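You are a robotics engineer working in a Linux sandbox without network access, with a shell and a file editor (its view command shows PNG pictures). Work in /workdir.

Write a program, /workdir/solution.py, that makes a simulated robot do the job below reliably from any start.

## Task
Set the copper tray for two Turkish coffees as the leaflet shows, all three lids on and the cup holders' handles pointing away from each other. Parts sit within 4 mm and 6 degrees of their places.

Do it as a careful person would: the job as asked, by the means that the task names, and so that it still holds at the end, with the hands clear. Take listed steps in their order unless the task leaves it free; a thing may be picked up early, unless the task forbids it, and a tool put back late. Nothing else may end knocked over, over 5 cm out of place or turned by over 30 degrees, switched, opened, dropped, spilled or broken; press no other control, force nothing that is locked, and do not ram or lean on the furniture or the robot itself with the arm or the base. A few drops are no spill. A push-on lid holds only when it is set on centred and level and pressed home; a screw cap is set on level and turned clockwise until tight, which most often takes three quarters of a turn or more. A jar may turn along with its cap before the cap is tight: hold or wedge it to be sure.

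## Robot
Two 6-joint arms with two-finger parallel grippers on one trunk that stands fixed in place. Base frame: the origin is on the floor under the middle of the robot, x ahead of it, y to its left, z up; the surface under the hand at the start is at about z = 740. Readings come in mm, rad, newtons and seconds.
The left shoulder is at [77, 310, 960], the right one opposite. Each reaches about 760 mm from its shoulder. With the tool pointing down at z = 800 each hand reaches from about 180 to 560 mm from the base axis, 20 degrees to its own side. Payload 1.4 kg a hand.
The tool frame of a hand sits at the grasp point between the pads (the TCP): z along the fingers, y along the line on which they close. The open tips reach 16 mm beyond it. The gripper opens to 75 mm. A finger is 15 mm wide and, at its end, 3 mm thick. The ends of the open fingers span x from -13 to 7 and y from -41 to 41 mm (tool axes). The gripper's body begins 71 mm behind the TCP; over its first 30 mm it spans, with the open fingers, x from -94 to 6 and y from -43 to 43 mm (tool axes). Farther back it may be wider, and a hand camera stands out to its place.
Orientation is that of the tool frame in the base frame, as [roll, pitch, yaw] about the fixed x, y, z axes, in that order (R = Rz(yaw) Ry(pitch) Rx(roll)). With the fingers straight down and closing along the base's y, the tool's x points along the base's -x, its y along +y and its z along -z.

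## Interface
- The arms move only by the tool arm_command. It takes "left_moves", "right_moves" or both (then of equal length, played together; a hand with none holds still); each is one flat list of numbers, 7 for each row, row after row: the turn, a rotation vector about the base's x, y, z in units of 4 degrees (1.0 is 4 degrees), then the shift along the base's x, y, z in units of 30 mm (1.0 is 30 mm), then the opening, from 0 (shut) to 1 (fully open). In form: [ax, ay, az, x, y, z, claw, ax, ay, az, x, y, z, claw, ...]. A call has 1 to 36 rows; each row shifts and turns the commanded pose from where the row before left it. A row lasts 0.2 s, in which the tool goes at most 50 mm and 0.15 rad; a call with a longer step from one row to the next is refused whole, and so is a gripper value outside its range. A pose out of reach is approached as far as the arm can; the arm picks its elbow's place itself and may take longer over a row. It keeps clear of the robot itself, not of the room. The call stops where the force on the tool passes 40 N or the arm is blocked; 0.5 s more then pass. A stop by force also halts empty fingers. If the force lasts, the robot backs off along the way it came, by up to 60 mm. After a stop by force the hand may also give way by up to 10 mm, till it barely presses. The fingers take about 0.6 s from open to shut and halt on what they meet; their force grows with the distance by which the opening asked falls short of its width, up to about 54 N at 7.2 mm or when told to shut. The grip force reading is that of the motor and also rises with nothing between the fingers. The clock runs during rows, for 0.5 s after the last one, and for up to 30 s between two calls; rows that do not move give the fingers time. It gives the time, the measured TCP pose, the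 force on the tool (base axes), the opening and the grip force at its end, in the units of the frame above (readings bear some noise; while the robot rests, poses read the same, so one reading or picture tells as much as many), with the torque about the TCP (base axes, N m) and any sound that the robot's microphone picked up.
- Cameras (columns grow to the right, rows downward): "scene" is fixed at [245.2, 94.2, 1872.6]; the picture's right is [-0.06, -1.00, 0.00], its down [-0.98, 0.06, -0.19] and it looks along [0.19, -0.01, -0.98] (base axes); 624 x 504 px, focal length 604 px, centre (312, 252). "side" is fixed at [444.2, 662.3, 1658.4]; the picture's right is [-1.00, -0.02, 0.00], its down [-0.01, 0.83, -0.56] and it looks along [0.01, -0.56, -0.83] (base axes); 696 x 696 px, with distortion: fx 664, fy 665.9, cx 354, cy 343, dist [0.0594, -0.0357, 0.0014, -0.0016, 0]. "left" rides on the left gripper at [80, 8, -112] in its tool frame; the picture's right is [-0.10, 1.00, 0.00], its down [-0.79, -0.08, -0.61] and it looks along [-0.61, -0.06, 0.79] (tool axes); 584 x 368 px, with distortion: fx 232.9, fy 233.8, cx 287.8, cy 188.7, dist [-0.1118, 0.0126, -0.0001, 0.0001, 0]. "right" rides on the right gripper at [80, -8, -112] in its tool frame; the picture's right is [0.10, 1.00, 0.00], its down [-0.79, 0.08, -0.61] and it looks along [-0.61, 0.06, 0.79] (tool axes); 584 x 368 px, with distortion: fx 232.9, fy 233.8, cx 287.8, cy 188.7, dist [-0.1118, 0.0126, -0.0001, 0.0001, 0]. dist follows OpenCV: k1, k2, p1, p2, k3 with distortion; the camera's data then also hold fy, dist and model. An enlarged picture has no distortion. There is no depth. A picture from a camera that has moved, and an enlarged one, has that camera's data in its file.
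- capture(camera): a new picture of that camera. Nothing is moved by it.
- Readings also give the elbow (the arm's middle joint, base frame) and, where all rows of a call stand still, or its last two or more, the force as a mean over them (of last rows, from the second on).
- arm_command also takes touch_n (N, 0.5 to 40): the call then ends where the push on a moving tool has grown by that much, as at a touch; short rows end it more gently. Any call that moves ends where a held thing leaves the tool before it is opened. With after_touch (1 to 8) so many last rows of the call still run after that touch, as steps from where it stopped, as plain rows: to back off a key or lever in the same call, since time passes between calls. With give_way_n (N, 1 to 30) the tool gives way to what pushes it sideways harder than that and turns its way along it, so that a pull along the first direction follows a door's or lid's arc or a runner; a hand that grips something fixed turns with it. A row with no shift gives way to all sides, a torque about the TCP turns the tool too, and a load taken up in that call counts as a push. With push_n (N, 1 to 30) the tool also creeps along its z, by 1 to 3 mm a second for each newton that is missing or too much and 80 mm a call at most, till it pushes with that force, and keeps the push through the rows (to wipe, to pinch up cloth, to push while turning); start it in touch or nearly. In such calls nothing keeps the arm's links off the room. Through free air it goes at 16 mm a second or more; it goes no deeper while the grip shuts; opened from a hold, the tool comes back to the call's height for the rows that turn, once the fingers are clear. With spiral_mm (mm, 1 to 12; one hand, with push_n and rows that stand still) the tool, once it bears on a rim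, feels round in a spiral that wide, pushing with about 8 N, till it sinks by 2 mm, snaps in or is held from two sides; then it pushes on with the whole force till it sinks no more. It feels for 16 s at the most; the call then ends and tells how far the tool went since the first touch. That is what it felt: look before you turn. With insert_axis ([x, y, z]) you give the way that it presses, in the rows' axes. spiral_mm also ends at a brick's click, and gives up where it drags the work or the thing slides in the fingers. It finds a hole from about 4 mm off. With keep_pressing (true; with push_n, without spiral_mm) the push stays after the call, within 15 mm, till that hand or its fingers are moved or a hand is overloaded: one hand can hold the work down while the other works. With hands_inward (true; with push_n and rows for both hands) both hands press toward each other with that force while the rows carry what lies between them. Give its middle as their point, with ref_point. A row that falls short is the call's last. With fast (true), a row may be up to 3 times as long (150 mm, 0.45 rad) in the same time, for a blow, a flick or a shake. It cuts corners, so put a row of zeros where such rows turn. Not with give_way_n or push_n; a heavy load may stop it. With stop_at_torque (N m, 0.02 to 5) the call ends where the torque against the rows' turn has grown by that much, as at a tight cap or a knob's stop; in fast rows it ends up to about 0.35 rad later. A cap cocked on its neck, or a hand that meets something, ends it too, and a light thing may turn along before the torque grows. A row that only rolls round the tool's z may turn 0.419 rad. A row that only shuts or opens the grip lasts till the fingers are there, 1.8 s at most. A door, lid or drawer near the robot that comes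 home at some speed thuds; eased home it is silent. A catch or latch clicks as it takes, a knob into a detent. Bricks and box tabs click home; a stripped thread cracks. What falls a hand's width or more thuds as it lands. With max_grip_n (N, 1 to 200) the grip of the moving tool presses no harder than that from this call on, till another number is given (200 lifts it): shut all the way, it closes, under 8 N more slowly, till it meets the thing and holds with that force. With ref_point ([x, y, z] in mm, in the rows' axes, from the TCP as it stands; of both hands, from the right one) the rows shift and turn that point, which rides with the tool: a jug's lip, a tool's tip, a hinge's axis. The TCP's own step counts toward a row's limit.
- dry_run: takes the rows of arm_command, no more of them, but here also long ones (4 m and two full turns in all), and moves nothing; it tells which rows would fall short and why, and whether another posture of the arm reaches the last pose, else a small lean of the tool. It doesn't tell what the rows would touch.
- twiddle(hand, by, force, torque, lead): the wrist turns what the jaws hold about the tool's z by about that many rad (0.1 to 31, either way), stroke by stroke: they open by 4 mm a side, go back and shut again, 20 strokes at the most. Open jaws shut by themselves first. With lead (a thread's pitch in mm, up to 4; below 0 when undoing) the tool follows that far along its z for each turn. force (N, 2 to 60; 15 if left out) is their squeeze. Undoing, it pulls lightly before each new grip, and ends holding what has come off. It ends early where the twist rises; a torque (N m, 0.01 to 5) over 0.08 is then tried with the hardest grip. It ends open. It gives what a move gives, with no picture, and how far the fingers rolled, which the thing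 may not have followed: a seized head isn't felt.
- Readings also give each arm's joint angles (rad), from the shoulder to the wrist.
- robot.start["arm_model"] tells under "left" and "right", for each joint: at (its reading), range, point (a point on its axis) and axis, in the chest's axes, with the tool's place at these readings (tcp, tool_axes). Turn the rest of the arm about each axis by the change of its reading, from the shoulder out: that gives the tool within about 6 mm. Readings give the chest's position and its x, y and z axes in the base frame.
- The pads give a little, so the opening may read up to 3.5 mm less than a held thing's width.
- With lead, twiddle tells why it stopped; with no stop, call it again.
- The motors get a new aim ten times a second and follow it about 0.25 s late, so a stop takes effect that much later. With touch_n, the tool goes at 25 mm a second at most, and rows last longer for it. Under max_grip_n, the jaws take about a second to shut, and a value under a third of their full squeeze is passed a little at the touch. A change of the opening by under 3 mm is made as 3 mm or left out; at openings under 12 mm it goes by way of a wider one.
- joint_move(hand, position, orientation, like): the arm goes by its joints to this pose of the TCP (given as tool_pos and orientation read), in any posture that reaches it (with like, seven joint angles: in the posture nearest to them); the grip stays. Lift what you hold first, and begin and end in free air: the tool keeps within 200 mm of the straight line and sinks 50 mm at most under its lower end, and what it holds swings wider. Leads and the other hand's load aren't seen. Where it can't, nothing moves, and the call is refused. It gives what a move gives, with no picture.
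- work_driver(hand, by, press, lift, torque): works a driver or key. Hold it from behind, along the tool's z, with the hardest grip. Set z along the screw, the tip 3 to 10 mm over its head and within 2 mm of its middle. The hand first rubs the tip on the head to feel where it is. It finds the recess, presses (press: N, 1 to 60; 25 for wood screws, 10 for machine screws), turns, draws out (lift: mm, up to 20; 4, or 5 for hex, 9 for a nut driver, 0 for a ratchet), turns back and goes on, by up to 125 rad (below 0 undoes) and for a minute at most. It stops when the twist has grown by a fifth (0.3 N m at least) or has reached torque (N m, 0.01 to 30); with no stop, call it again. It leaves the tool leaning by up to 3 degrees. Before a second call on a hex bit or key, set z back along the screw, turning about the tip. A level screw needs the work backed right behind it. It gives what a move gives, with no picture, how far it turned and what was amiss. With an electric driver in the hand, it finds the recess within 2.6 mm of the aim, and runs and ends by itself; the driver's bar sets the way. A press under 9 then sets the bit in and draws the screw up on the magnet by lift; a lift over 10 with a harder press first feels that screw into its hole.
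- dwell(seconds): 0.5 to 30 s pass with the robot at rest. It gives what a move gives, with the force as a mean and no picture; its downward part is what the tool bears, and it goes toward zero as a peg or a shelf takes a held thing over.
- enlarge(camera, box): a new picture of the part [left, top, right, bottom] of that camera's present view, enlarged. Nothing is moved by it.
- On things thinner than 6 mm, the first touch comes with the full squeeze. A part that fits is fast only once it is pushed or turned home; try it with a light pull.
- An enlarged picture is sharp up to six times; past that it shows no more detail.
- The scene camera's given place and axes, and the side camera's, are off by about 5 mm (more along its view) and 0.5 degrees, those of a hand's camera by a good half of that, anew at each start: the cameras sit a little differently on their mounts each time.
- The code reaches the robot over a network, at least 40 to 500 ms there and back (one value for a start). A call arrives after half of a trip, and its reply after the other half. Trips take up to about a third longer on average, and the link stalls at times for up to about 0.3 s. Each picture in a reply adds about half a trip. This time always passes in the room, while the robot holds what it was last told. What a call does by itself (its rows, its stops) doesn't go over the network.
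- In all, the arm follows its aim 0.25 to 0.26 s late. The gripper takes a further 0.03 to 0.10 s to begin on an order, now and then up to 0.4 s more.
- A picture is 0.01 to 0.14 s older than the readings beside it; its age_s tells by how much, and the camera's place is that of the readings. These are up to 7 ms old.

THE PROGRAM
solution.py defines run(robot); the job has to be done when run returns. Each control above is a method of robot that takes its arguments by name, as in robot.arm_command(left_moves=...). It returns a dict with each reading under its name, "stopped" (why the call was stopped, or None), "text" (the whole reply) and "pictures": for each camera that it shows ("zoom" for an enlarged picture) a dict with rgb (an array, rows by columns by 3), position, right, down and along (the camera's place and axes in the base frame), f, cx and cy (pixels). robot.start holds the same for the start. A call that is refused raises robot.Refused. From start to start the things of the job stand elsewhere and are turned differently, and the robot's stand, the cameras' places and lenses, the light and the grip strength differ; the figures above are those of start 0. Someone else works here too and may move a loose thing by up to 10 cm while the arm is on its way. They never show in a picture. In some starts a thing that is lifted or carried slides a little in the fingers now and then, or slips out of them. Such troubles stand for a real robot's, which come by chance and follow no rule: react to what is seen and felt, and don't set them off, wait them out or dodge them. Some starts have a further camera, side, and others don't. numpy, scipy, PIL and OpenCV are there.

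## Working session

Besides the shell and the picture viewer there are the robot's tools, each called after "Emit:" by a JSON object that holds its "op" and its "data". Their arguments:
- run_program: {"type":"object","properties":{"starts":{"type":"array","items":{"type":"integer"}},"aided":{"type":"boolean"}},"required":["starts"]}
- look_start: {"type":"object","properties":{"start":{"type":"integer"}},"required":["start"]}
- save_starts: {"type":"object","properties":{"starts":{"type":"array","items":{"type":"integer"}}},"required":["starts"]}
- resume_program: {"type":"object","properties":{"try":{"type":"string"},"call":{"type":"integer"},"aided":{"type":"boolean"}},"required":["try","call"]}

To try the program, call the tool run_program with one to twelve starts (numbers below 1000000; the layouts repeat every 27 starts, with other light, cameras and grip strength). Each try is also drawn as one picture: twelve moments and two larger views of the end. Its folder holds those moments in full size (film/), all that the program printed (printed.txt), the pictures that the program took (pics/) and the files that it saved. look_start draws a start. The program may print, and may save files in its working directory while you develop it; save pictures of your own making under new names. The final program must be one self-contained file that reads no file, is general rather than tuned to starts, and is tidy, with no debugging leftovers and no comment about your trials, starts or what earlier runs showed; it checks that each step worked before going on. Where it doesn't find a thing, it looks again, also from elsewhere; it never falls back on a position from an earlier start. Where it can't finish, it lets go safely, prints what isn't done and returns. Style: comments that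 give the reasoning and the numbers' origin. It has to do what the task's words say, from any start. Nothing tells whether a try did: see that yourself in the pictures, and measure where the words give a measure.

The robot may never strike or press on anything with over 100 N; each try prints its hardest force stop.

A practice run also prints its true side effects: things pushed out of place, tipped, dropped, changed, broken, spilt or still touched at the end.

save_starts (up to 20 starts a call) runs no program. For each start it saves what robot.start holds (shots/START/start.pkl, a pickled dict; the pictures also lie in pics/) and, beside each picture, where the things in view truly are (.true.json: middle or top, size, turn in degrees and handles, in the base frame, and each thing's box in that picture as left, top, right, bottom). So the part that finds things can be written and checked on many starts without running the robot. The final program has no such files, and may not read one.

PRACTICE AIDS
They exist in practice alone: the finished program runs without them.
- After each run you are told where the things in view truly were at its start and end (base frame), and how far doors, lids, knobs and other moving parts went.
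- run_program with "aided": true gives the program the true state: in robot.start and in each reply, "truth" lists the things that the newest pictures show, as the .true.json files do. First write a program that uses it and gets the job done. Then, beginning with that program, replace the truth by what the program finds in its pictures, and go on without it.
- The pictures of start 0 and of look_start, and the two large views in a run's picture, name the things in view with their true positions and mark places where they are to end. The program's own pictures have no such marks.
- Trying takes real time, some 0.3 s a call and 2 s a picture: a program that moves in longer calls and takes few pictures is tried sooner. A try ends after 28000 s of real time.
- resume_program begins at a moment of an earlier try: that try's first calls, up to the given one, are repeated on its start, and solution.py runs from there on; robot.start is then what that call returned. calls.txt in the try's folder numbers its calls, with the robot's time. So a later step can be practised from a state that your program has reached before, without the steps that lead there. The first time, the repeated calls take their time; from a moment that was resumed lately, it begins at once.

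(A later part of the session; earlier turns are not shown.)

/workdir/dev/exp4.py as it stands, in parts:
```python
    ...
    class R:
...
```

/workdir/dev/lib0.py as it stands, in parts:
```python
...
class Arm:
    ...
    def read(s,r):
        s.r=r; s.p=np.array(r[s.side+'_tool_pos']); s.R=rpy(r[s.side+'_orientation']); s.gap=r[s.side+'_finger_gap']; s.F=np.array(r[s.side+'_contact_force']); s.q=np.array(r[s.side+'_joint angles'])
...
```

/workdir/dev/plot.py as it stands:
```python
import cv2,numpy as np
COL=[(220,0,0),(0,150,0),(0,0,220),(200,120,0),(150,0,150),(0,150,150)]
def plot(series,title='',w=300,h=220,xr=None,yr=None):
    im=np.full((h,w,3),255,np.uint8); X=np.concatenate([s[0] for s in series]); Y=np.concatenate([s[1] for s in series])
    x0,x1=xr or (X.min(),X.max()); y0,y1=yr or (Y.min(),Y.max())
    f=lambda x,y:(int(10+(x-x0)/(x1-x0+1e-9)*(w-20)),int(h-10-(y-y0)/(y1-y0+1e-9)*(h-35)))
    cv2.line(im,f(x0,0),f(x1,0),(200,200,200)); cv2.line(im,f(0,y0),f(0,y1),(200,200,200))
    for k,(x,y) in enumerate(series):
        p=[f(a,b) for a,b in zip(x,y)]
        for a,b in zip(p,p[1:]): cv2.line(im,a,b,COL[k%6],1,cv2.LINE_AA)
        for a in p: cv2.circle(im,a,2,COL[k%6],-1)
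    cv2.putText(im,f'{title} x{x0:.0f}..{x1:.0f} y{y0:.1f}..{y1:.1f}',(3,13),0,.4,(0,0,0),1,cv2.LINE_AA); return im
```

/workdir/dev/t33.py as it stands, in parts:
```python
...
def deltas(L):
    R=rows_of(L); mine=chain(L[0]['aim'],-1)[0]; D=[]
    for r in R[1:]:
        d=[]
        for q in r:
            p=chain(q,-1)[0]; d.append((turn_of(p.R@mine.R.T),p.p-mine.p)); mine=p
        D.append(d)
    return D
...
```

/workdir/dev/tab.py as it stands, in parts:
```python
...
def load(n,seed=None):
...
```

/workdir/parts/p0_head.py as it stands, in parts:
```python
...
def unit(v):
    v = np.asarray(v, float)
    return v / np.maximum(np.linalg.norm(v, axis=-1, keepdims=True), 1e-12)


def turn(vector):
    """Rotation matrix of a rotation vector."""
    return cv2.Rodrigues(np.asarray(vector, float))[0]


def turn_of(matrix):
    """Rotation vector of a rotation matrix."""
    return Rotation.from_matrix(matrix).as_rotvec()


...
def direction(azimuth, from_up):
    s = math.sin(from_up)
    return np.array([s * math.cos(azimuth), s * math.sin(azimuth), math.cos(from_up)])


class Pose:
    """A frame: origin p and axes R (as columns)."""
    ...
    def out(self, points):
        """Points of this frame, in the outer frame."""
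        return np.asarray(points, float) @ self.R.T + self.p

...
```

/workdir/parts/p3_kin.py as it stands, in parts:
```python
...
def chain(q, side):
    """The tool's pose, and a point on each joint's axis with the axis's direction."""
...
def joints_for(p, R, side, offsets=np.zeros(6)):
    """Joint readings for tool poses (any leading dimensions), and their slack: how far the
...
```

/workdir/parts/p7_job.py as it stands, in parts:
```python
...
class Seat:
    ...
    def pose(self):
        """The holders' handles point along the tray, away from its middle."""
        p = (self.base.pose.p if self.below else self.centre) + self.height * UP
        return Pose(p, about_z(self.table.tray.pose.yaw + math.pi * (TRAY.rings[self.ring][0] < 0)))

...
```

View /workdir/pics/a.png

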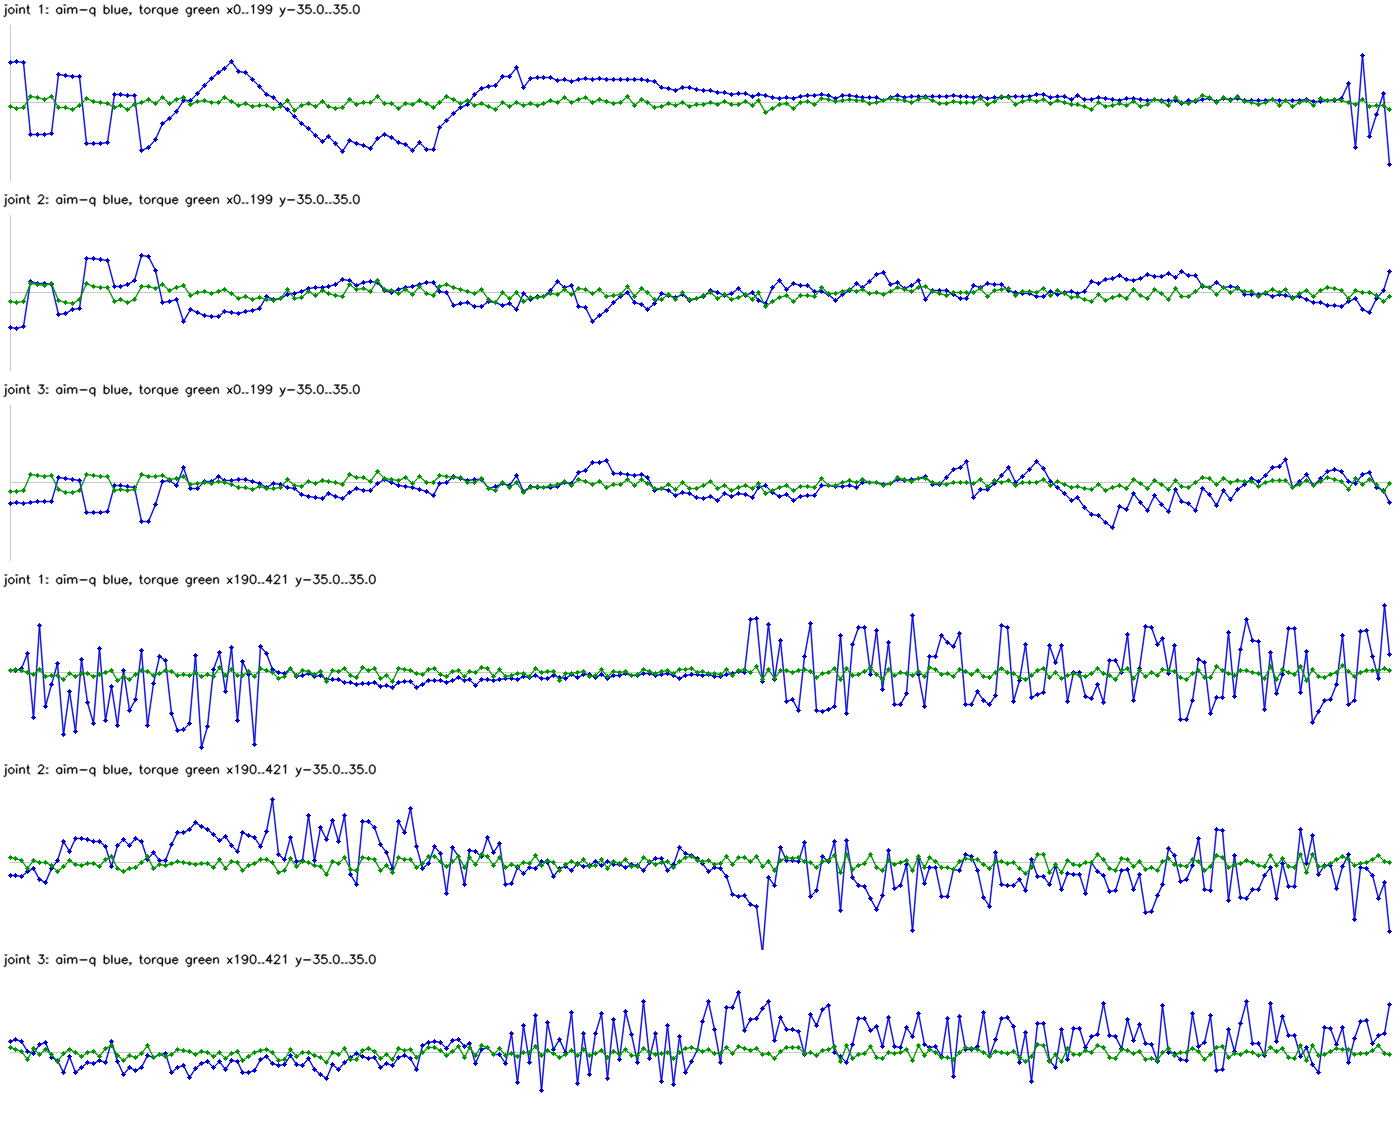

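```bash
cd /workdir/dev && cat > t35.py <<'E'
from t28 import *
np.set_printoptions(precision=2,suppress=True,linewidth=200)
Ls=[pickle.load(open(f'/workdir/runs/{r}/exp.pkl','rb')) for r in ('030_start1','030_start9','031_start1')]
E=np.array([[(e['aim']-(e['j']+e['q'])/2)*1e3 for e in L] for L in Ls])
print('between runs: same start',(E[0]-E[2]).std(axis=0)/1.41,'other start',(E[0]-E[1]).std(axis=0)/1.41)
for lo,hi in((20,191),(192,314),(314,422)): print(lo,hi,(E[0]-E[2])[lo:hi].std(axis=0)/1.41,(E[0]-E[1])[lo:hi].std(axis=0)/1.41,'mean',E.mean(axis=0)[lo:hi].mean(axis=0))
L=Ls[0]; P=L[0]['aim']; M=E.mean(axis=0)
np.set_printoptions(precision=0)
for i in list(range(192,240))+list(range(296,322)):
    e=L[i]; print(i,e['tag'],(e['aim']-P)[1:4]*1e3,'err',M[i,1:4],'q',(e['aim']-P)[1:4]*1e3-M[i,1:4])
E
python t35.py
```

```text
between runs: same start [0.6  1.69 2.81 2.89 1.23 0.86] other start [1.26 2.52 4.81 3.76 1.81 1.76]
20 191 [0.33 1.43 2.34 2.83 0.34 0.3 ] [0.9  1.52 3.53 3.45 0.62 0.79] mean [-0.03  1.35 -0.93 -0.97  0.35 -0.24]
192 314 [0.45 1.72 2.95 2.57 0.52 0.43] [0.84 2.33 4.5  3.56 1.04 0.87] mean [ 1.36 -4.17  3.37  0.27  0.55  0.51]
314 422 [0.99 2.14 3.39 3.5  2.31 1.53] [1.63 3.43 6.08 4.28 2.38 2.09] mean [-0.6   1.32 -7.76  8.31  1.06 -1.04]
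192 ramp1_1 [1. 0. 0.] err [ 3. -4.  5.] q [-2.  4. -5.]
193 ramp1_3 [45.  0.  0.] err [11. -3.  2.] q [34.  3. -2.]
194 ramp1_8 [-36.   0.   0.] err [-18.  -2.  -0.] q [-18.   2.   0.]
195 ramp1_1 [45.  0.  0.] err [22. -4.  0.] q [23.  4. -0.]
196 ramp1_3 [-19.   0.   0.] err [-16.  -5.   1.] q [-2.  5. -1.]
197 ramp1_8 [-8.  0.  0.] err [-5. -3. -2.] q [-2.  3.  2.]
198 ramp1_1 [33.  0.  0.] err [11. -0. -2.] q [22.  0.  2.]
199 ramp1_3 [-9.  0.  0.] err [-25.   8.  -8.] q [16. -8.  8.]
200 ramp1_8 [5. 0. 0.] err [-9.  6. -3.] q [14. -6.  3.]
201 ramp1_1 [-47.   0.   0.] err [-28.  14. -11.] q [-20. -14.  11.]
202 ramp1_3 [25.  0.  0.] err [ 8. 12. -8.] q [ 17. -12.   8.]
203 ramp1_8 [4. 0. 0.] err [-13.  12.  -7.] q [ 17. -12.   7.]
204 ramp1_1 [-17.   0.   0.] err [-23.  10.  -5.] q [  6. -10.   5.]
205 ramp1_3 [29.  0.  0.] err [12.  7. -1.] q [17. -7.  1.]
206 ramp1_8 [-20.   0.   0.] err [-22.   6.  -2.] q [ 3. -6.  2.]
207 ramp1_1 [-5.  0.  0.] err [-8.  2.  2.] q [ 4. -2. -2.]
208 ramp1_3 [-37.   0.   0.] err [-25.   8.  -3.] q [-12.  -8.   3.]
209 ramp1_8 [-10.   0.   0.] err [ 2.  6. -3.] q [-12.  -6.   3.]
210 ramp1_1 [-30.   0.   0.] err [-17.   8.  -5.] q [-13.  -8.   5.]
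211 ramp1_3 [-24.   0.   0.] err [-11.  11.  -9.] q [-12. -11.   9.]
212 ramp1_8 [25.  0.  0.] err [11.  8. -4.] q [14. -8.  4.]
213 ramp1_1 [-22.   0.   0.] err [-26.   6.  -3.] q [ 4. -6.  3.]
214 ramp1_3 [-1.  0.  0.] err [-6.  7. -3.] q [ 5. -7.  3.]
215 ramp1_8 [48.  0.  0.] err [11.  3. -1.] q [37. -3.  1.]
216 ramp1_1 [46.  0.  0.] err [ 9.  3. -1.] q [37. -3.  1.]
217 ramp1_3 [22.  0.  0.] err [-14.   8.  -7.] q [37. -8.  7.]
218 ramp1_8 [4. 0. 0.] err [-24.  12.  -5.] q [ 28. -12.   5.]
219 ramp1_1 [-22.   0.   0.] err [-26.  12.  -6.] q [  3. -12.   6.]
220 ramp1_3 [-34.   0.   0.] err [-25.  12.  -8.] q [ -9. -12.   8.]
221 ramp1_8 [47.  0.  0.] err [ 7. 14. -6.] q [ 40. -14.   6.]
222 ramp1_1 [2. 0. 0.] err [-30.  13.  -7.] q [ 31. -13.   7.]
223 ramp1_3 [-38.   0.   0.] err [-28.  13.  -7.] q [-11. -13.   7.]
224 ramp1_8 [12.  0.  0.] err [ 7.  9. -2.] q [ 6. -9.  2.]
225 ramp1_1 [28.  0.  0.] err [ 6. 10. -5.] q [ 22. -10.   5.]
226 ramp1_3 [11.  0.  0.] err [-10.  11.  -7.] q [ 22. -11.   7.]
227 ramp1_8 [42.  0.  0.] err [10.  9. -3.] q [32. -9.  3.]
228 ramp1_1 [-46.   0.   0.] err [-23.   7.  -4.] q [-23.  -7.   4.]
229 ramp1_3 [3. 0. 0.] err [ 7.  9. -4.] q [-4. -9.  4.]
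230 ramp1_8 [-4.  0.  0.] err [-1. 10. -7.] q [ -3. -10.   7.]
231 ramp1_1 [-44.   0.   0.] err [-31.  11.  -8.] q [-12. -11.   8.]
232 back [0. 0. 0.] err [13.  9. -6.] q [-13.  -9.   6.]
233 ramp2_1 [ 0. 14.  0.] err [ 6. 15. -3.] q [-6. -1.  3.]
234 ramp2_3 [ 0. 35.  0.] err [ 2. 25. -4.] q [-2. 10.  4.]
235 ramp2_8 [0. 9. 0.] err [-0.  4. -7.] q [0. 6. 7.]
236 ramp2_1 [  0. -24.   0.] err [-1.  6. -8.] q [  1. -30.   8.]
237 ramp2_3 [ 0. 34.  0.] err [ 0. 16. -4.] q [-0. 18.  4.]
238 ramp2_8 [0. 1. 0.] err [-2.  1. -5.] q [ 2. -0.  5.]
239 ramp2_1 [0. 1. 0.] err [-2.  1. -5.] q [2. 0. 5.]
296 ramp3_3 [ 0.  0. 37.] err [-1. -4. 18.] q [ 1.  4. 19.]
297 ramp3_8 [ 0.  0. 13.] err [-2.  3. -4.] q [ 2. -3. 17.]
298 ramp3_1 [ 0.  0. 31.] err [-2. -1. 10.] q [ 2.  1. 21.]
299 ramp3_3 [  0.   0. -16.] err [-1. -1. -9.] q [ 1.  1. -7.]
300 ramp3_8 [0. 0. 4.] err [-1. -4. 12.] q [ 1.  4. -7.]
301 ramp3_1 [  0.   0. -30.] err [ -1.  -1. -10.] q [  1.   1. -20.]
302 ramp3_3 [ 0.  0. 50.] err [-3.  2. 13.] q [ 3. -2. 37.]
303 ramp3_8 [  0.   0. -26.] err [-2. -1. -3.] q [  2.   1. -22.]
304 ramp3_1 [  0.   0. -24.] err [-1. -1. -0.] q [  1.   1. -24.]
305 ramp3_3 [  0.   0. -43.] err [-1. -2.  1.] q [  1.   2. -44.]
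306 ramp3_8 [  0.   0. -24.] err [-1. -3. 16.] q [  1.   3. -40.]
307 ramp3_1 [ 0.  0. 26.] err [-1. -5. 25.] q [1. 5. 1.]
308 ramp3_3 [ 0.  0. 20.] err [-2. -4. 11.] q [2. 4. 9.]
309 ramp3_8 [  0.   0. -37.] err [-1. -7.  4.] q [  1.   7. -41.]
310 ramp3_1 [  0.   0. -12.] err [-1. -8. 17.] q [  1.   8. -29.]
311 ramp3_3 [ 0.  0. -8.] err [ -0. -11.  20.] q [  0.  11. -28.]
312 ramp3_8 [ 0.  0. 16.] err [  0. -15.  24.] q [-0. 15. -7.]
313 ramp3_1 [ 0.  0. -4.] err [ -0. -14.   8.] q [  0.  14. -12.]
314 all_1 [ 27.  18. -11.] err [ 25. -19.  16.] q [  3.  37. -27.]
315 dw [ 27.  18. -11.] err [ 24. -20.  16.] q [  3.  38. -27.]
316 all_3 [-24. -17. -15.] err [-10. -34.  17.] q [-14.  16. -32.]
317 all_8 [22. 23. 21.] err [18. -6. 20.] q [ 4. 30.  1.]
318 all_1 [  0. -34.  -1.] err [ -4. -13.   5.] q [  4. -20.  -6.]
319 all_3 [ 23. -16.  22.] err [14.  0. 18.] q [  8. -17.   4.]
320 all_8 [ -8. -16.  28.] err [-14.  -2.  11.] q [  6. -14.  17.]
321 dw [ -8. -16.  28.] err [-14.  -2.  11.] q [  6. -15.  17.]
```

```bash
cd /workdir/dev && cat > t36.py <<'E'
from t33 import *
Ls=[pickle.load(open(f'/workdir/runs/{r}/exp.pkl','rb')) for r in ('030_start1','030_start9','031_start1')]
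L=Ls[0]; D=deltas(L); aims=np.array([e['aim'] for e in L]); Q=np.mean([[(e['j']+e['q'])/2 for e in l] for l in Ls],axis=0)
lead=np.array([4.5,16.5,7,8,7,6])*1e-3
def score(A):
    # A: effective aims per call; compare one-step prediction
    pred=np.clip(Q[:-1],A-lead,A+lead); r=(Q[1:]-pred)[190:]*1e3; return r.std(axis=0)
def run(qs,qt):
    cur=chain(L[0]['aim'],-1)[0]; A=[]
    for d in D:
        for a,s in d:
            s=np.round(s/qs)*qs if qs else s; a=np.round(a/qt)*qt if qt else a
            cur=Pose(cur.p+s,turn(a)@cur.R)
        A.append(joints_for(cur.p,cur.R,-1)[0])
    return np.array(A)
u=math.radians(4); out=[]
for qs in (0,.01,.03,.1,.15,.3,.5,1):
    for qt in (0,1e-4,u*.001,u*.0025,u*.005,u*.01,.001,u*.025):
        s=score(run(qs,qt)); out.append((round(np.linalg.norm(s),2),qs,qt,s))
for o in sorted(out,key=lambda o:o[0])[:6]: print(*o)
print(out[0])
# implied Cartesian offset when all joints moved
for i in range(314,422):
    if L[i]['tag']=='dw': continue
    dq=Q[i]-Q[i-1]
    if np.all(np.abs(dq[1:4])>.005):
        t=Q[i]+np.sign(dq)*lead*(np.abs(dq)>.003); t[[0,4,5]]=aims[i][[0,4,5]]; a,b=chain(aims[i],-1)[0],chain(t,-1)[0]
        print(i,L[i]['tag'],(t-aims[i])[1:4]*1e3,'radial,z',round((b.p-a.p)@direction(.6,math.pi/2),1),round(b.p[2]-a.p[2],1),'pitch',round((t-aims[i])[1:4].sum()*1e3,1))
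E
python t36.py
```

```text
6.56 0.1 0.00017453292519943296 [1.  2.8 4.  3.8 1.4 1.3]
8.18 0 0.00017453292519943296 [1.4 3.8 5.3 4.1 1.6 1.6]
8.23 0.01 0.00017453292519943296 [1.3 3.9 5.3 4.2 1.6 1.6]
8.54 0.03 0.00017453292519943296 [1.3 4.  5.5 4.5 1.5 1.5]
8.75 0.03 0.0001 [1.2 3.8 6.1 4.4 1.4 1.5]
8.82 0.03 6.981317007977319e-05 [1.2 3.9 6.1 4.4 1.4 1.5]
(np.float64(9.6), 0, 0, array([1.2, 3.9, 6.8, 5.1, 1.4, 1.6]))
317 all_8 [ -1.8  13.3 -12. ] radial,z -0.4 -2.5 pitch -0.6
324 all_8 [ -5.5  19.2 -25.4] radial,z 1.3 -1.3 pitch -11.7
328 all_8 [ -3.5   2.6 -10. ] radial,z 1.7 1.9 pitch -10.9
329 all_1 [ -2.7  16.4 -11.1] radial,z -1.1 -3.3 pitch 2.6
331 all_8 [  1.2  15.5 -14. ] radial,z -0.6 -4.7 pitch 2.7
334 all_3 [-11.1  20.3 -16.9] radial,z -0.6 0.4 pitch -7.7
335 all_8 [ 1.1  8.5 -1. ] radial,z -1.6 -3.5 pitch 8.6
337 all_3 [ -2.8   8.  -11.5] radial,z 0.8 -0.2 pitch -6.3
341 all_3 [ -7.   18.6 -13.6] radial,z -0.9 -1.5 pitch -2.0
343 all_1 [-0.5  5.1  1.1] radial,z -1.3 -1.7 pitch 5.6
346 all_8 [-0.2  7.  -9.5] radial,z 0.6 -1.3 pitch -2.7
349 all_8 [-0.3  9.4 -7.6] radial,z -0.5 -2.4 pitch 1.5
352 all_3 [ -9.3  14.3 -14.3] radial,z 0.1 1.3 pitch -9.3
353 all_8 [-2.2  7.8 -8.7] radial,z 0.3 -0.7 pitch -3.1
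354 all_1 [-0.3  9.3 -6.3] radial,z -0.5 -2.5 pitch 2.7
355 all_3 [ -6.8   5.6 -13.8] radial,z 1.8 3.2 pitch -15.0
356 all_8 [-3.5 12.2 -7.5] radial,z -1.1 -1.7 pitch 1.3
360 all_8 [ 2.   6.8 -3.5] radial,z -0.8 -3.1 pitch 5.3
371 all_8 [ -4.9   7.1 -15.2] radial,z 1.8 1.7 pitch -12.9
373 all_3 [ -4.3  14.8 -12.9] radial,z -0.4 -1.7 pitch -2.5
377 all_3 [-0.7  7.2 -6.8] radial,z -0.2 -1.5 pitch -0.3
382 all_8 [ 4.1  6.4 -4.7] radial,z -0.5 -4.0 pitch 5.8
389 all_8 [ 5.   4.5 -2.7] radial,z -0.7 -3.9 pitch 6.8
390 all_1 [13.8 -2.9 -2.4] radial,z 0.8 -6.1 pitch 8.5
391 all_3 [ 1.5  5.  -8.1] radial,z 0.7 -1.7 pitch -1.6
392 all_8 [-5.  -1.4 -3.9] radial,z 1.3 3.5 pitch -10.2
397 all_1 [ -2.3  11.2 -10.5] radial,z -0.3 -1.7 pitch -1.6
402 all_3 [-3.2  5.  -6. ] radial,z 0.2 0.6 pitch -4.1
408 all_1 [ 7.4 -4.7 -0.2] radial,z 0.9 -2.2 pitch 2.5
415 all_1 [ -4.4  16.4 -13.4] radial,z -0.5 -2.1 pitch -1.5
419 all_1 [-11.9  18.7 -16.5] radial,z -0.3 1.4 pitch -9.7
421 all_8 [  9.5  18.9 -10.8] radial,z -2.3 -10.6 pitch 17.6
```

```bash
cd /workdir/dev && cat > t37.py <<'E'
exec(open('t36.py').read().split('u=math.radians')[0])
qt=math.radians(.01)
def run2(mode,qs=.1):
    cur=chain(L[0]['aim'],-1)[0]; A=[]
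    for d in D:
        p0=cur; S=np.zeros(3); R=np.eye(3)
        for a,s in d:
            if mode=='row': cur=Pose(cur.p+np.round(s/qs)*qs,turn(np.round(a/qt)*qt)@cur.R)
            if mode=='cum':
                S=S+s; R=turn(a)@R; cur=Pose(p0.p+np.round(S/qs)*qs,turn(np.round(turn_of(R)/qt)*qt)@p0.R)
            if mode=='abs':
                cur=Pose(np.round((cur.p+s)/qs)*qs,turn(np.round(a/qt)*qt)@cur.R)
            if mode=='axis':
                n=np.linalg.norm(a); cur=Pose(cur.p+np.round(s/qs)*qs,turn(np.round(unit(a),3)*round(n/qt)*qt)@cur.R)
        A.append(joints_for(cur.p,cur.R,-1)[0])
    return np.array(A)
for m in ('row','cum','abs','axis'): print(m,score(run2(m)))
A=run2('row'); Y=(A-Q[1:])*1e3; Dq=(A-Q[:-1])*1e3; tags=[e['tag'] for e in L[1:]]
np.set_printoptions(precision=1)
print('drift',(A-aims[1:])[::25,1:4].T*1e3)
for j in (1,2,3):
    print('tri',j,' '.join(f'{a:.0f}:{b:.0f}' for a,b,t in zip((A-aims[0])[:,j]*1e3,(Q[1:]-aims[0])[:,j]*1e3,tags) if t==f'tri{j}'))
from plot import plot
ims=[]
for n in (1,3,8):
    row=[]
    for j in (1,2,3):
        S=[]
        for pre in (f'ramp{j}','all'):
            I=[i for i,t in enumerate(tags) if t==f'{pre}_{n}']; I.sort(key=lambda i:Dq[i,j]); S.append((Dq[I,j],Y[I,j]))
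        row.append(plot(S,f'j{j} n{n}',w=450,h=300,xr=(-80,80),yr=(-30,30)))
    ims.append(np.hstack(row))
cv2.imwrite('/workdir/pics/a.png',np.vstack(ims))
E
python t37.py
```

```text
row [1.  2.8 4.  3.8 1.4 1.3]
cum [1.4 3.8 6.4 5.2 1.4 1.7]
abs [1.  2.8 4.  3.7 1.4 1.3]
axis [1.1 2.7 4.7 3.9 1.7 1.3]
drift [[ -0.   -0.6   0.2   0.   -0.9  -0.3  -1.2  -1.2   3.8   6.4   6.   -1.2  -3.   -6.1  -4.8  -4.4  -1.1]
 [ -0.    1.3  -0.5  -0.    2.   -0.1   2.    3.6  -8.4 -11.3  -9.    1.5   7.1  13.    7.8   9.    1.9]
 [  0.   -0.7   0.2   0.   -1.1   0.4  -0.7  -2.4   4.5   4.1   0.5  -4.2  -9.2 -13.4  -9.3 -10.6  -5.9]]
tri 1 -0:22 3:21 6:17 9:18 12:17 15:16 17:18 20:17 23:17 26:18 29:18 32:18 35:21 38:24 41:25 38:27 35:27 32:27 29:28 26:27 23:27 20:26 17:26 15:26 12:26 9:25 6:21 3:20 0:21 -3:18 -6:12 -9:11 -12:10 -15:2 -19:-0 -22:-2 -25:-6 -28:-7 -31:-11 -34:-13 -38:-16 -41:-22 -44:-28 -41:-28 -38:-29 -34:-29 -31:-28 -28:-27 -25:-28 -22:-27 -19:-26 -15:-27 -12:-25 -9:-24 -6:-18 -3:-15 0:-11
tri 2 -0:3 4:4 7:5 11:11 14:12 17:17 21:21 24:28 28:29 31:31 34:33 37:36 40:37 43:42 46:48 43:47 40:45 37:38 34:37 31:31 28:30 24:26 21:23 17:18 14:14 11:11 7:10 4:3 -0:1 -4:-1 -6:-3 -9:-6 -12:-10 -15:-15 -18:-21 -21:-23 -24:-25 -27:-31 -30:-32 -33:-32 -36:-33 -39:-39 -43:-39 -39:-39 -36:-36 -33:-34 -30:-29 -27:-28 -24:-27 -21:-24 -18:-21 -15:-20 -12:-14 -9:-9 -6:-8 -4:-2 -0:-1
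tri 3 0:3 3:3 6:3 9:3 13:8 15:14 18:16 21:19 24:19 27:20 29:24 32:27 35:27 38:33 41:34 38:36 35:37 32:34 29:32 27:32 24:31 21:32 18:29 15:26 13:26 9:18 6:14 3:11 0:8 -3:4 -6:4 -9:-3 -13:-6 -16:-6 -19:-10 -22:-16 -25:-17 -28:-19 -32:-27 -35:-30 -38:-30 -41:-35 -44:-40 -41:-40 -38:-38 -35:-38 -32:-35 -28:-35 -25:-28 -22:-27 -19:-27 -16:-22 -13:-17 -9:-11 -6:-8 -3:-7 0:-5
```

View /workdir/pics/a.png

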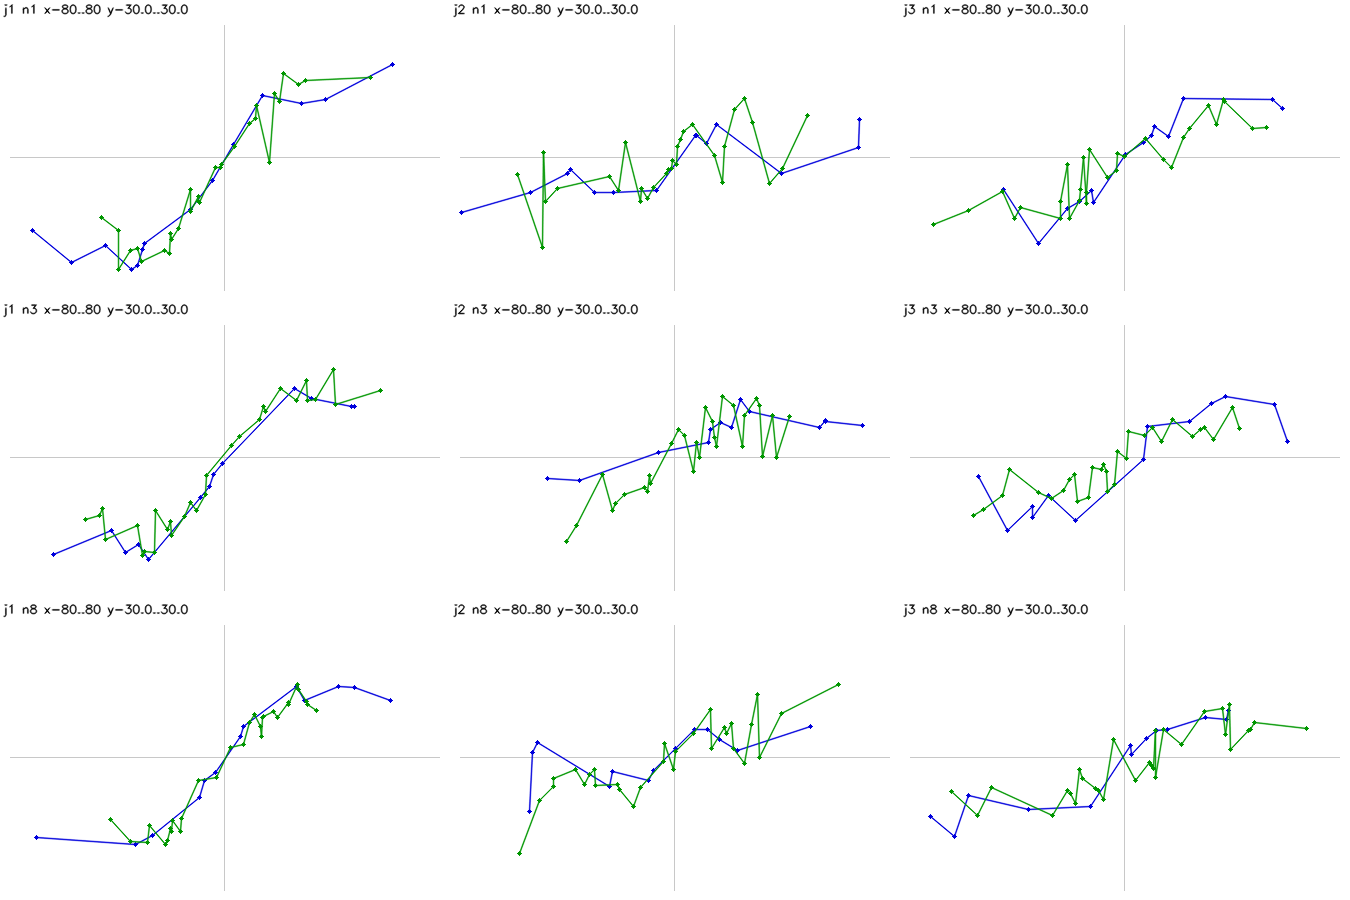

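```bash
cd /workdir/dev && cat > t38.py <<'E'
exec(open('t36.py').read().split('u=math.radians')[0])
qt=math.radians(.01); np.set_printoptions(precision=1)
def sim(tp,tr,lam,w,its,sub,seed,lead=np.array([4.5,17.5,7,9,7,6])*1e-3):
    W=np.array([1,1,1,w,w,w]); q=L[0]['aim']; pose,J=jac(q); cur=pose; res=[]; T=[]
    for k,d in enumerate(D):
        x=Q[k]
        for a,s in d:
            s=np.round(s/.1)*.1; a=np.round(a/qt)*qt
            for _ in range(sub):
                cur=p=Pose(cur.p+s/sub,turn(a/sub)@cur.R)
                if seed: q=x; pose,J=jac(q)
                for it in range(its):
                    e=np.r_[(p.p-pose.p)/1000,cv2.Rodrigues(p.R@pose.R.T)[0].ravel()]
                    if np.linalg.norm(e[:3])*1000<tp and np.linalg.norm(e[3:])<tr: break
                    A=J*W[:,None]; q=q+A.T@np.linalg.solve(A@A.T+lam**2*np.eye(6),e*W); pose,J=jac(q)
                x=np.clip(x,q-lead,q+lead)
        res.append(Q[k+1]-x)
    return np.array(res)[5:]*1e3
if __name__=='__main__':
  out=[]
  for a in itertools.product((.05,.3,.5,1,2),(.003,.01),(.01,.05,.1),(.3,1),(30,),(1,),(0,1)):
    r=sim(*a); out.append((round(np.linalg.norm(r.std(axis=0)),2),a,r.std(axis=0),r.mean(axis=0)))
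  for o in sorted(out,key=lambda o:o[0])[:10]: print(*o)
  print(*out[0]); r=sim(*out[0][1])[190:,1:4]; w,V=np.linalg.eigh(np.cov(r.T)); print(np.sqrt(w),V.T)
E
time python t38.py
```

```text
5.45 (0.05, 0.003, 0.01, 0.3, 30, 1, 0) [0.8 2.3 3.4 3.2 1.  1. ] [-0.   0.8 -0.   0.5  0.2  0.1]
5.45 (0.05, 0.01, 0.01, 0.3, 30, 1, 0) [0.8 2.3 3.4 3.2 1.  1. ] [-0.   0.8 -0.   0.5  0.2  0.1]
5.46 (0.05, 0.003, 0.01, 0.3, 30, 1, 1) [0.8 2.3 3.4 3.2 1.  1. ] [-0.   0.8 -0.   0.5  0.2  0.1]
5.46 (0.05, 0.003, 0.01, 1, 30, 1, 0) [0.8 2.3 3.4 3.2 1.  1. ] [-0.   0.8 -0.   0.5  0.2  0.1]
5.46 (0.05, 0.003, 0.01, 1, 30, 1, 1) [0.8 2.3 3.4 3.2 1.  1. ] [-0.   0.8 -0.   0.5  0.2  0.1]
5.46 (0.05, 0.003, 0.05, 1, 30, 1, 0) [0.8 2.3 3.4 3.2 1.  1. ] [-0.   0.8  0.   0.5  0.2  0.1]
5.46 (0.05, 0.003, 0.1, 1, 30, 1, 0) [0.8 2.3 3.4 3.2 1.  1. ] [-0.   0.8  0.   0.5  0.2  0.1]
5.46 (0.05, 0.01, 0.01, 0.3, 30, 1, 1) [0.8 2.3 3.4 3.2 1.  1. ] [-0.   0.8 -0.   0.5  0.2  0.1]
5.46 (0.05, 0.01, 0.01, 1, 30, 1, 0) [0.8 2.3 3.4 3.2 1.  1. ] [-0.   0.8 -0.   0.5  0.2  0.1]
5.46 (0.05, 0.01, 0.01, 1, 30, 1, 1) [0.8 2.3 3.4 3.2 1.  1. ] [-0.   0.8 -0.   0.5  0.2  0.1]
5.45 (0.05, 0.003, 0.01, 0.3, 30, 1, 0) [0.8 2.3 3.4 3.2 1.  1. ] [-0.   0.8 -0.   0.5  0.2  0.1]
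[2.5 2.6 5. ] [[ 0.9 -0.1 -0.5]
 [ 0.4  0.7  0.6]
 [-0.3  0.7 -0.7]]
real	0m30.849s
user	0m30.972s
sys	0m0.036s
```

```bash
cd /workdir; ls; wc -l parts/*; cat parts/p5_arm.py
```

```text
dev
kin0.py
parts
parts_bak1
parts_bak2
parts_bak3
pics
runs
shots
show.py
solution.py
start0
tables
tr.py
    99 parts/p0_head.py
   304 parts/p1_shapes.py
   274 parts/p2_vision.py
    58 parts/p3_kin.py
   278 parts/p4_table.py
   181 parts/p5_arm.py
   234 parts/p6_plan.py
   533 parts/p7_job.py
  1961 total


# ------------------------------------------------------------------ moving an arm

class Trouble(Exception):
    """A step didn't work.  The table is then looked over anew, and the step is tried again."""


OPEN = 75.0
# Friction holds each joint till its command leads by this much (rad), as small steps show.
LEAD = np.array([0.004, 0.0135, 0.010, 0.007, 0.008, 0.006])
# What no offset explains of the tool's true place; it is new after 150 mm of travel.
WANDER = spread_of(1.5, 1.5, 0.35, 0.35)


class Arm:
    """An arm, with a running estimate (a Kalman filter) of where its tool truly is.  The state
    is the six joints' offsets, a shift against the map, and a small rest that wanders."""

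    def __init__(self, robot, side):
        self.robot, self.side, self.name = robot, side, 'left' if side > 0 else 'right'
        self.state = np.zeros(15)
        self.forget()
        self.held, self.grip = None, None            # the held part, and its pose in the tool's frame
        self.source = None                           # the pose that it was taken from
        self.busy_with = None                        # the shape of the part that the fingers are near
        self.read = self.aim = self.reading(robot.start)
        self.note(robot.start)
        self.mount = self.read.inverse() * View(robot.start['pictures'][self.name]).pose
        self.opening, self.parked, self.calibrated = OPEN, False, False
        self.heading, self.sag = np.zeros(6), np.zeros(6)      # each joint's last way, and its steady miss

    def forget(self):
        self.doubt = block_diag(np.eye(6) * math.radians(2) ** 2, np.diag([8.0, 8.0, 3.0]) ** 2, WANDER)
        self.aligned = False

    def reading(self, reply):
        return Pose(reply[self.name + '_tool_pos'],
                    Rotation.from_euler('xyz', reply[self.name + '_orientation']).as_matrix())

    def note(self, reply):
        before, self.read, self.gap = self.read, self.reading(reply), reply[self.name + '_finger_gap']
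        self.q = joints_for(self.read.p, self.read.R, self.side)[0]
        way = np.linalg.norm(self.read.p - before.p) + 150 * np.linalg.norm(turn_of(self.read.R @ before.R.T))
        kept = np.r_[np.ones(9), np.full(6, math.exp(-way / 150))]
        self.state *= kept
        self.doubt *= np.outer(kept, kept)
        self.doubt[9:, 9:] += (1 - kept[-1] ** 2 + 0.1 * min(way, 1)) * WANDER      # with the gears' play
        self.update()

    def tool_at(self, q):
        pose = chain(q + self.state[:6], self.side)[0]
        return Pose(pose.p + self.state[6:9] + self.state[9:12], turn(self.state[12:]) @ pose.R)

    def joints(self, p, R):
        """The readings at which the tool is truly at these poses, and their slack."""
        return joints_for(p - self.state[6:9] - self.state[9:12], turn(-self.state[12:]) @ R,
                          self.side, self.state[:6])

    def update(self):
        self.tool = self.tool_at(self.q)
        if self.held:
            self.held.pose = self.tool * self.grip

    def jacobian(self):
        """How the tool shifts and turns with each number of the state."""
        pose, points, axes = chain(self.q + self.state[:6], self.side)
        return np.c_[np.c_[np.cross(axes, pose.p - points), axes].T, np.eye(6)[:, :3], np.eye(6)]

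    def freedom(self, members):
        J = self.jacobian()
        return Freedom(members, self.tool.p, J @ self.doubt @ J.T)

    def learn(self, freedom):
        """Takes over what a fit has found out about the tool's place."""
        gain = self.doubt @ self.jacobian().T @ np.linalg.inv(freedom.covariance)
        self.state += gain @ freedom.moved
        self.doubt -= gain @ (freedom.covariance - freedom.left_over) @ gain.T
        # The joints act on the tool not quite linearly; the rest takes up the difference.
        tool, found = self.tool_at(self.q), freedom.members[0].pose
        self.state[9:] += np.r_[found.p - tool.p, turn_of(found.R @ tool.R.T)]
        self.update()

    def play(self, aims, **options):
        """Commands these poses, one row each."""
        rows, self.parked = [], False
        for aim in aims:
            shift, angle = aim.p - self.aim.p, turn_of(aim.R @ self.aim.R.T)
            n = 1 + int(max(np.linalg.norm(shift) / 49, np.linalg.norm(angle) / 0.148))    # a row's limits
            rows += [[*np.degrees(angle) / 4 / n, *shift / 30 / n, self.opening / OPEN]] * n
            self.aim = aim
        for first in range(0, len(rows), 36):
            moves = {self.name + '_moves': np.ravel(rows[first:first + 36]).tolist()}
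            reply = self.robot.arm_command(**moves, **options)
            self.note(reply)
            if reply['stopped'] or 'out of reach' in reply['text']:      # either drops the rows that are left
                self.aim, self.heading = self.read, np.zeros(6)
                raise Trouble(f"the {self.name} arm was stopped: {reply['stopped'] or 'out of reach'}")
        if np.linalg.norm(self.read.p - self.aim.p) > 45 or np.linalg.norm(turn_of(self.read.R @ self.aim.R.T)) > 0.2:
            self.aim, self.heading = self.read, np.zeros(6)
            raise Trouble(f'the {self.name} arm does not follow')

    def aim_for(self, q):
        return chain(np.clip(q, LOW + 0.02, HIGH - 0.02), self.side)[0]

    def follow(self, path, learn=True):
        """Goes through joint readings, one row each; every joint is led by its friction."""
        aims, last = [], self.q
        for q in path:
            self.heading = np.clip(self.heading + (q - last) / 0.0015, -1, 1)
            aims.append(self.aim_for(q + self.sag + self.heading * LEAD))
            last = q
        self.play(aims + aims[-1:])
        if learn:
            self.sag = np.clip(self.sag + 0.5 * (last - self.q), -0.04, 0.04)

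    def line(self, goal, speed, learn=True):
        """Takes the tool straight to a true pose."""
        self.follow(self.readings_for(eased([self.tool, goal], speed)), learn)

    def readings_for(self, poses):
        q = self.joints(np.array([pose.p for pose in poses]), np.array([pose.R for pose in poses]))[0]
        return np.clip(q, LOW + 0.01, HIGH - 0.01)

    def trim(self, point, shift, angle):
        """Shifts a point that rides with the tool by a few mm, level.  Shoulder and elbow stay: they
        stick and then jump by 3 mm.  A single step swings on, so 0.6 of the lead is enough."""
        shift, angle = (v * min(1, most / (np.linalg.norm(v) + 1e-9)) for v, most in ((shift[:2], 6), (angle, 0.06)))
        J = self.jacobian()[:, :6]
        J[:3] += np.cross(J[3:].T, point - self.tool.p).T
        weights, free = np.array([1, 1, 0.1, 20, 20, 20]), [0, 3, 4, 5]
        J = J * weights[:, None]
        step = np.zeros(6)
        step[free] = np.linalg.lstsq(J[:, free], np.r_[shift, 0, angle] * weights, rcond=None)[0]
        worth = np.abs(step) * np.linalg.norm(J, axis=0) > 0.3
        self.heading = np.where(worth, np.sign(step), self.heading)
        q = np.where(worth, self.q + step + self.sag + 0.6 * self.heading * LEAD,
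                     joints_for(self.aim.p, self.aim.R, self.side)[0])
        wanted = self.q + step
        self.play([self.aim_for(q)] * 2)
        self.sag += 0.4 * worth * (wanted - self.q)      # a joint that sticks gets more the next time

    def fingers(self, opening, **options):
        self.opening = min(opening, OPEN)
        self.play([self.aim] * 2, **options)

    def calibrate(self):
        """The camera sits up to 13 mm off its stated place.  The open fingers show where."""
        picture = self.robot.enlarge(camera=self.name, box=[197, 110, 387, 230])['pictures']['zoom']
        view, hand, found = View(picture), Thing(HandShape(self.gap), Pose()), []
        for along in (-5, 0, 5, 10):
            for aside in (-3, 3):
                view.pose = self.mount.shifted(along * self.mount.axis + [0, aside, 0])
                fit([view], [hand], [Freedom([view], view.pose.p, spread_of(6, 6, 0.3, 0.3))],
                    [6, 3, 1.5, 0.8, 0.6], step=1.5)
                found.append((hand.score, view.pose))
        score, mount = max(found, key=lambda f: f[0])
        if score > 0.6:
            self.mount = mount
        return score > 0.6

    def views(self, point, half):
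        """An enlarged picture round the point and a wide one, from where the camera truly is."""
        wide = View(self.robot.capture(camera=self.name)['pictures'][self.name], self.tool * self.mount)
        return [enlarged(self.robot, self.name, wide, point, half), wide]


def eased(poses, speed):
    """Poses for rows along a chain of poses that gather speed and lose it again.  speed is
    in mm a row; a turn counts by the way of a point 250 mm from its axis."""
    steps = [max(np.linalg.norm(b.p - a.p), 250 * np.linalg.norm(turn_of(b.R @ a.R.T)), 1e-6)
             for a, b in zip(poses, poses[1:])]
    way = np.r_[0, np.cumsum(steps)]
    n = 1 + int(way[-1] / speed + min(2, way[-1] / 10))
    pace = np.minimum(np.minimum(np.arange(1, n + 1), np.arange(n, 0, -1)), 3)
    rows = []
    for at in np.interp(np.cumsum(pace) / pace.sum() * way[-1], way, np.arange(len(way))):
        k = min(int(at), len(steps) - 1)
        a, b = poses[k:k + 2]
        rows.append(Pose(a.p + (at - k) * (b.p - a.p), turn((at - k) * turn_of(b.R @ a.R.T)) @ a.R))
    return rows
```

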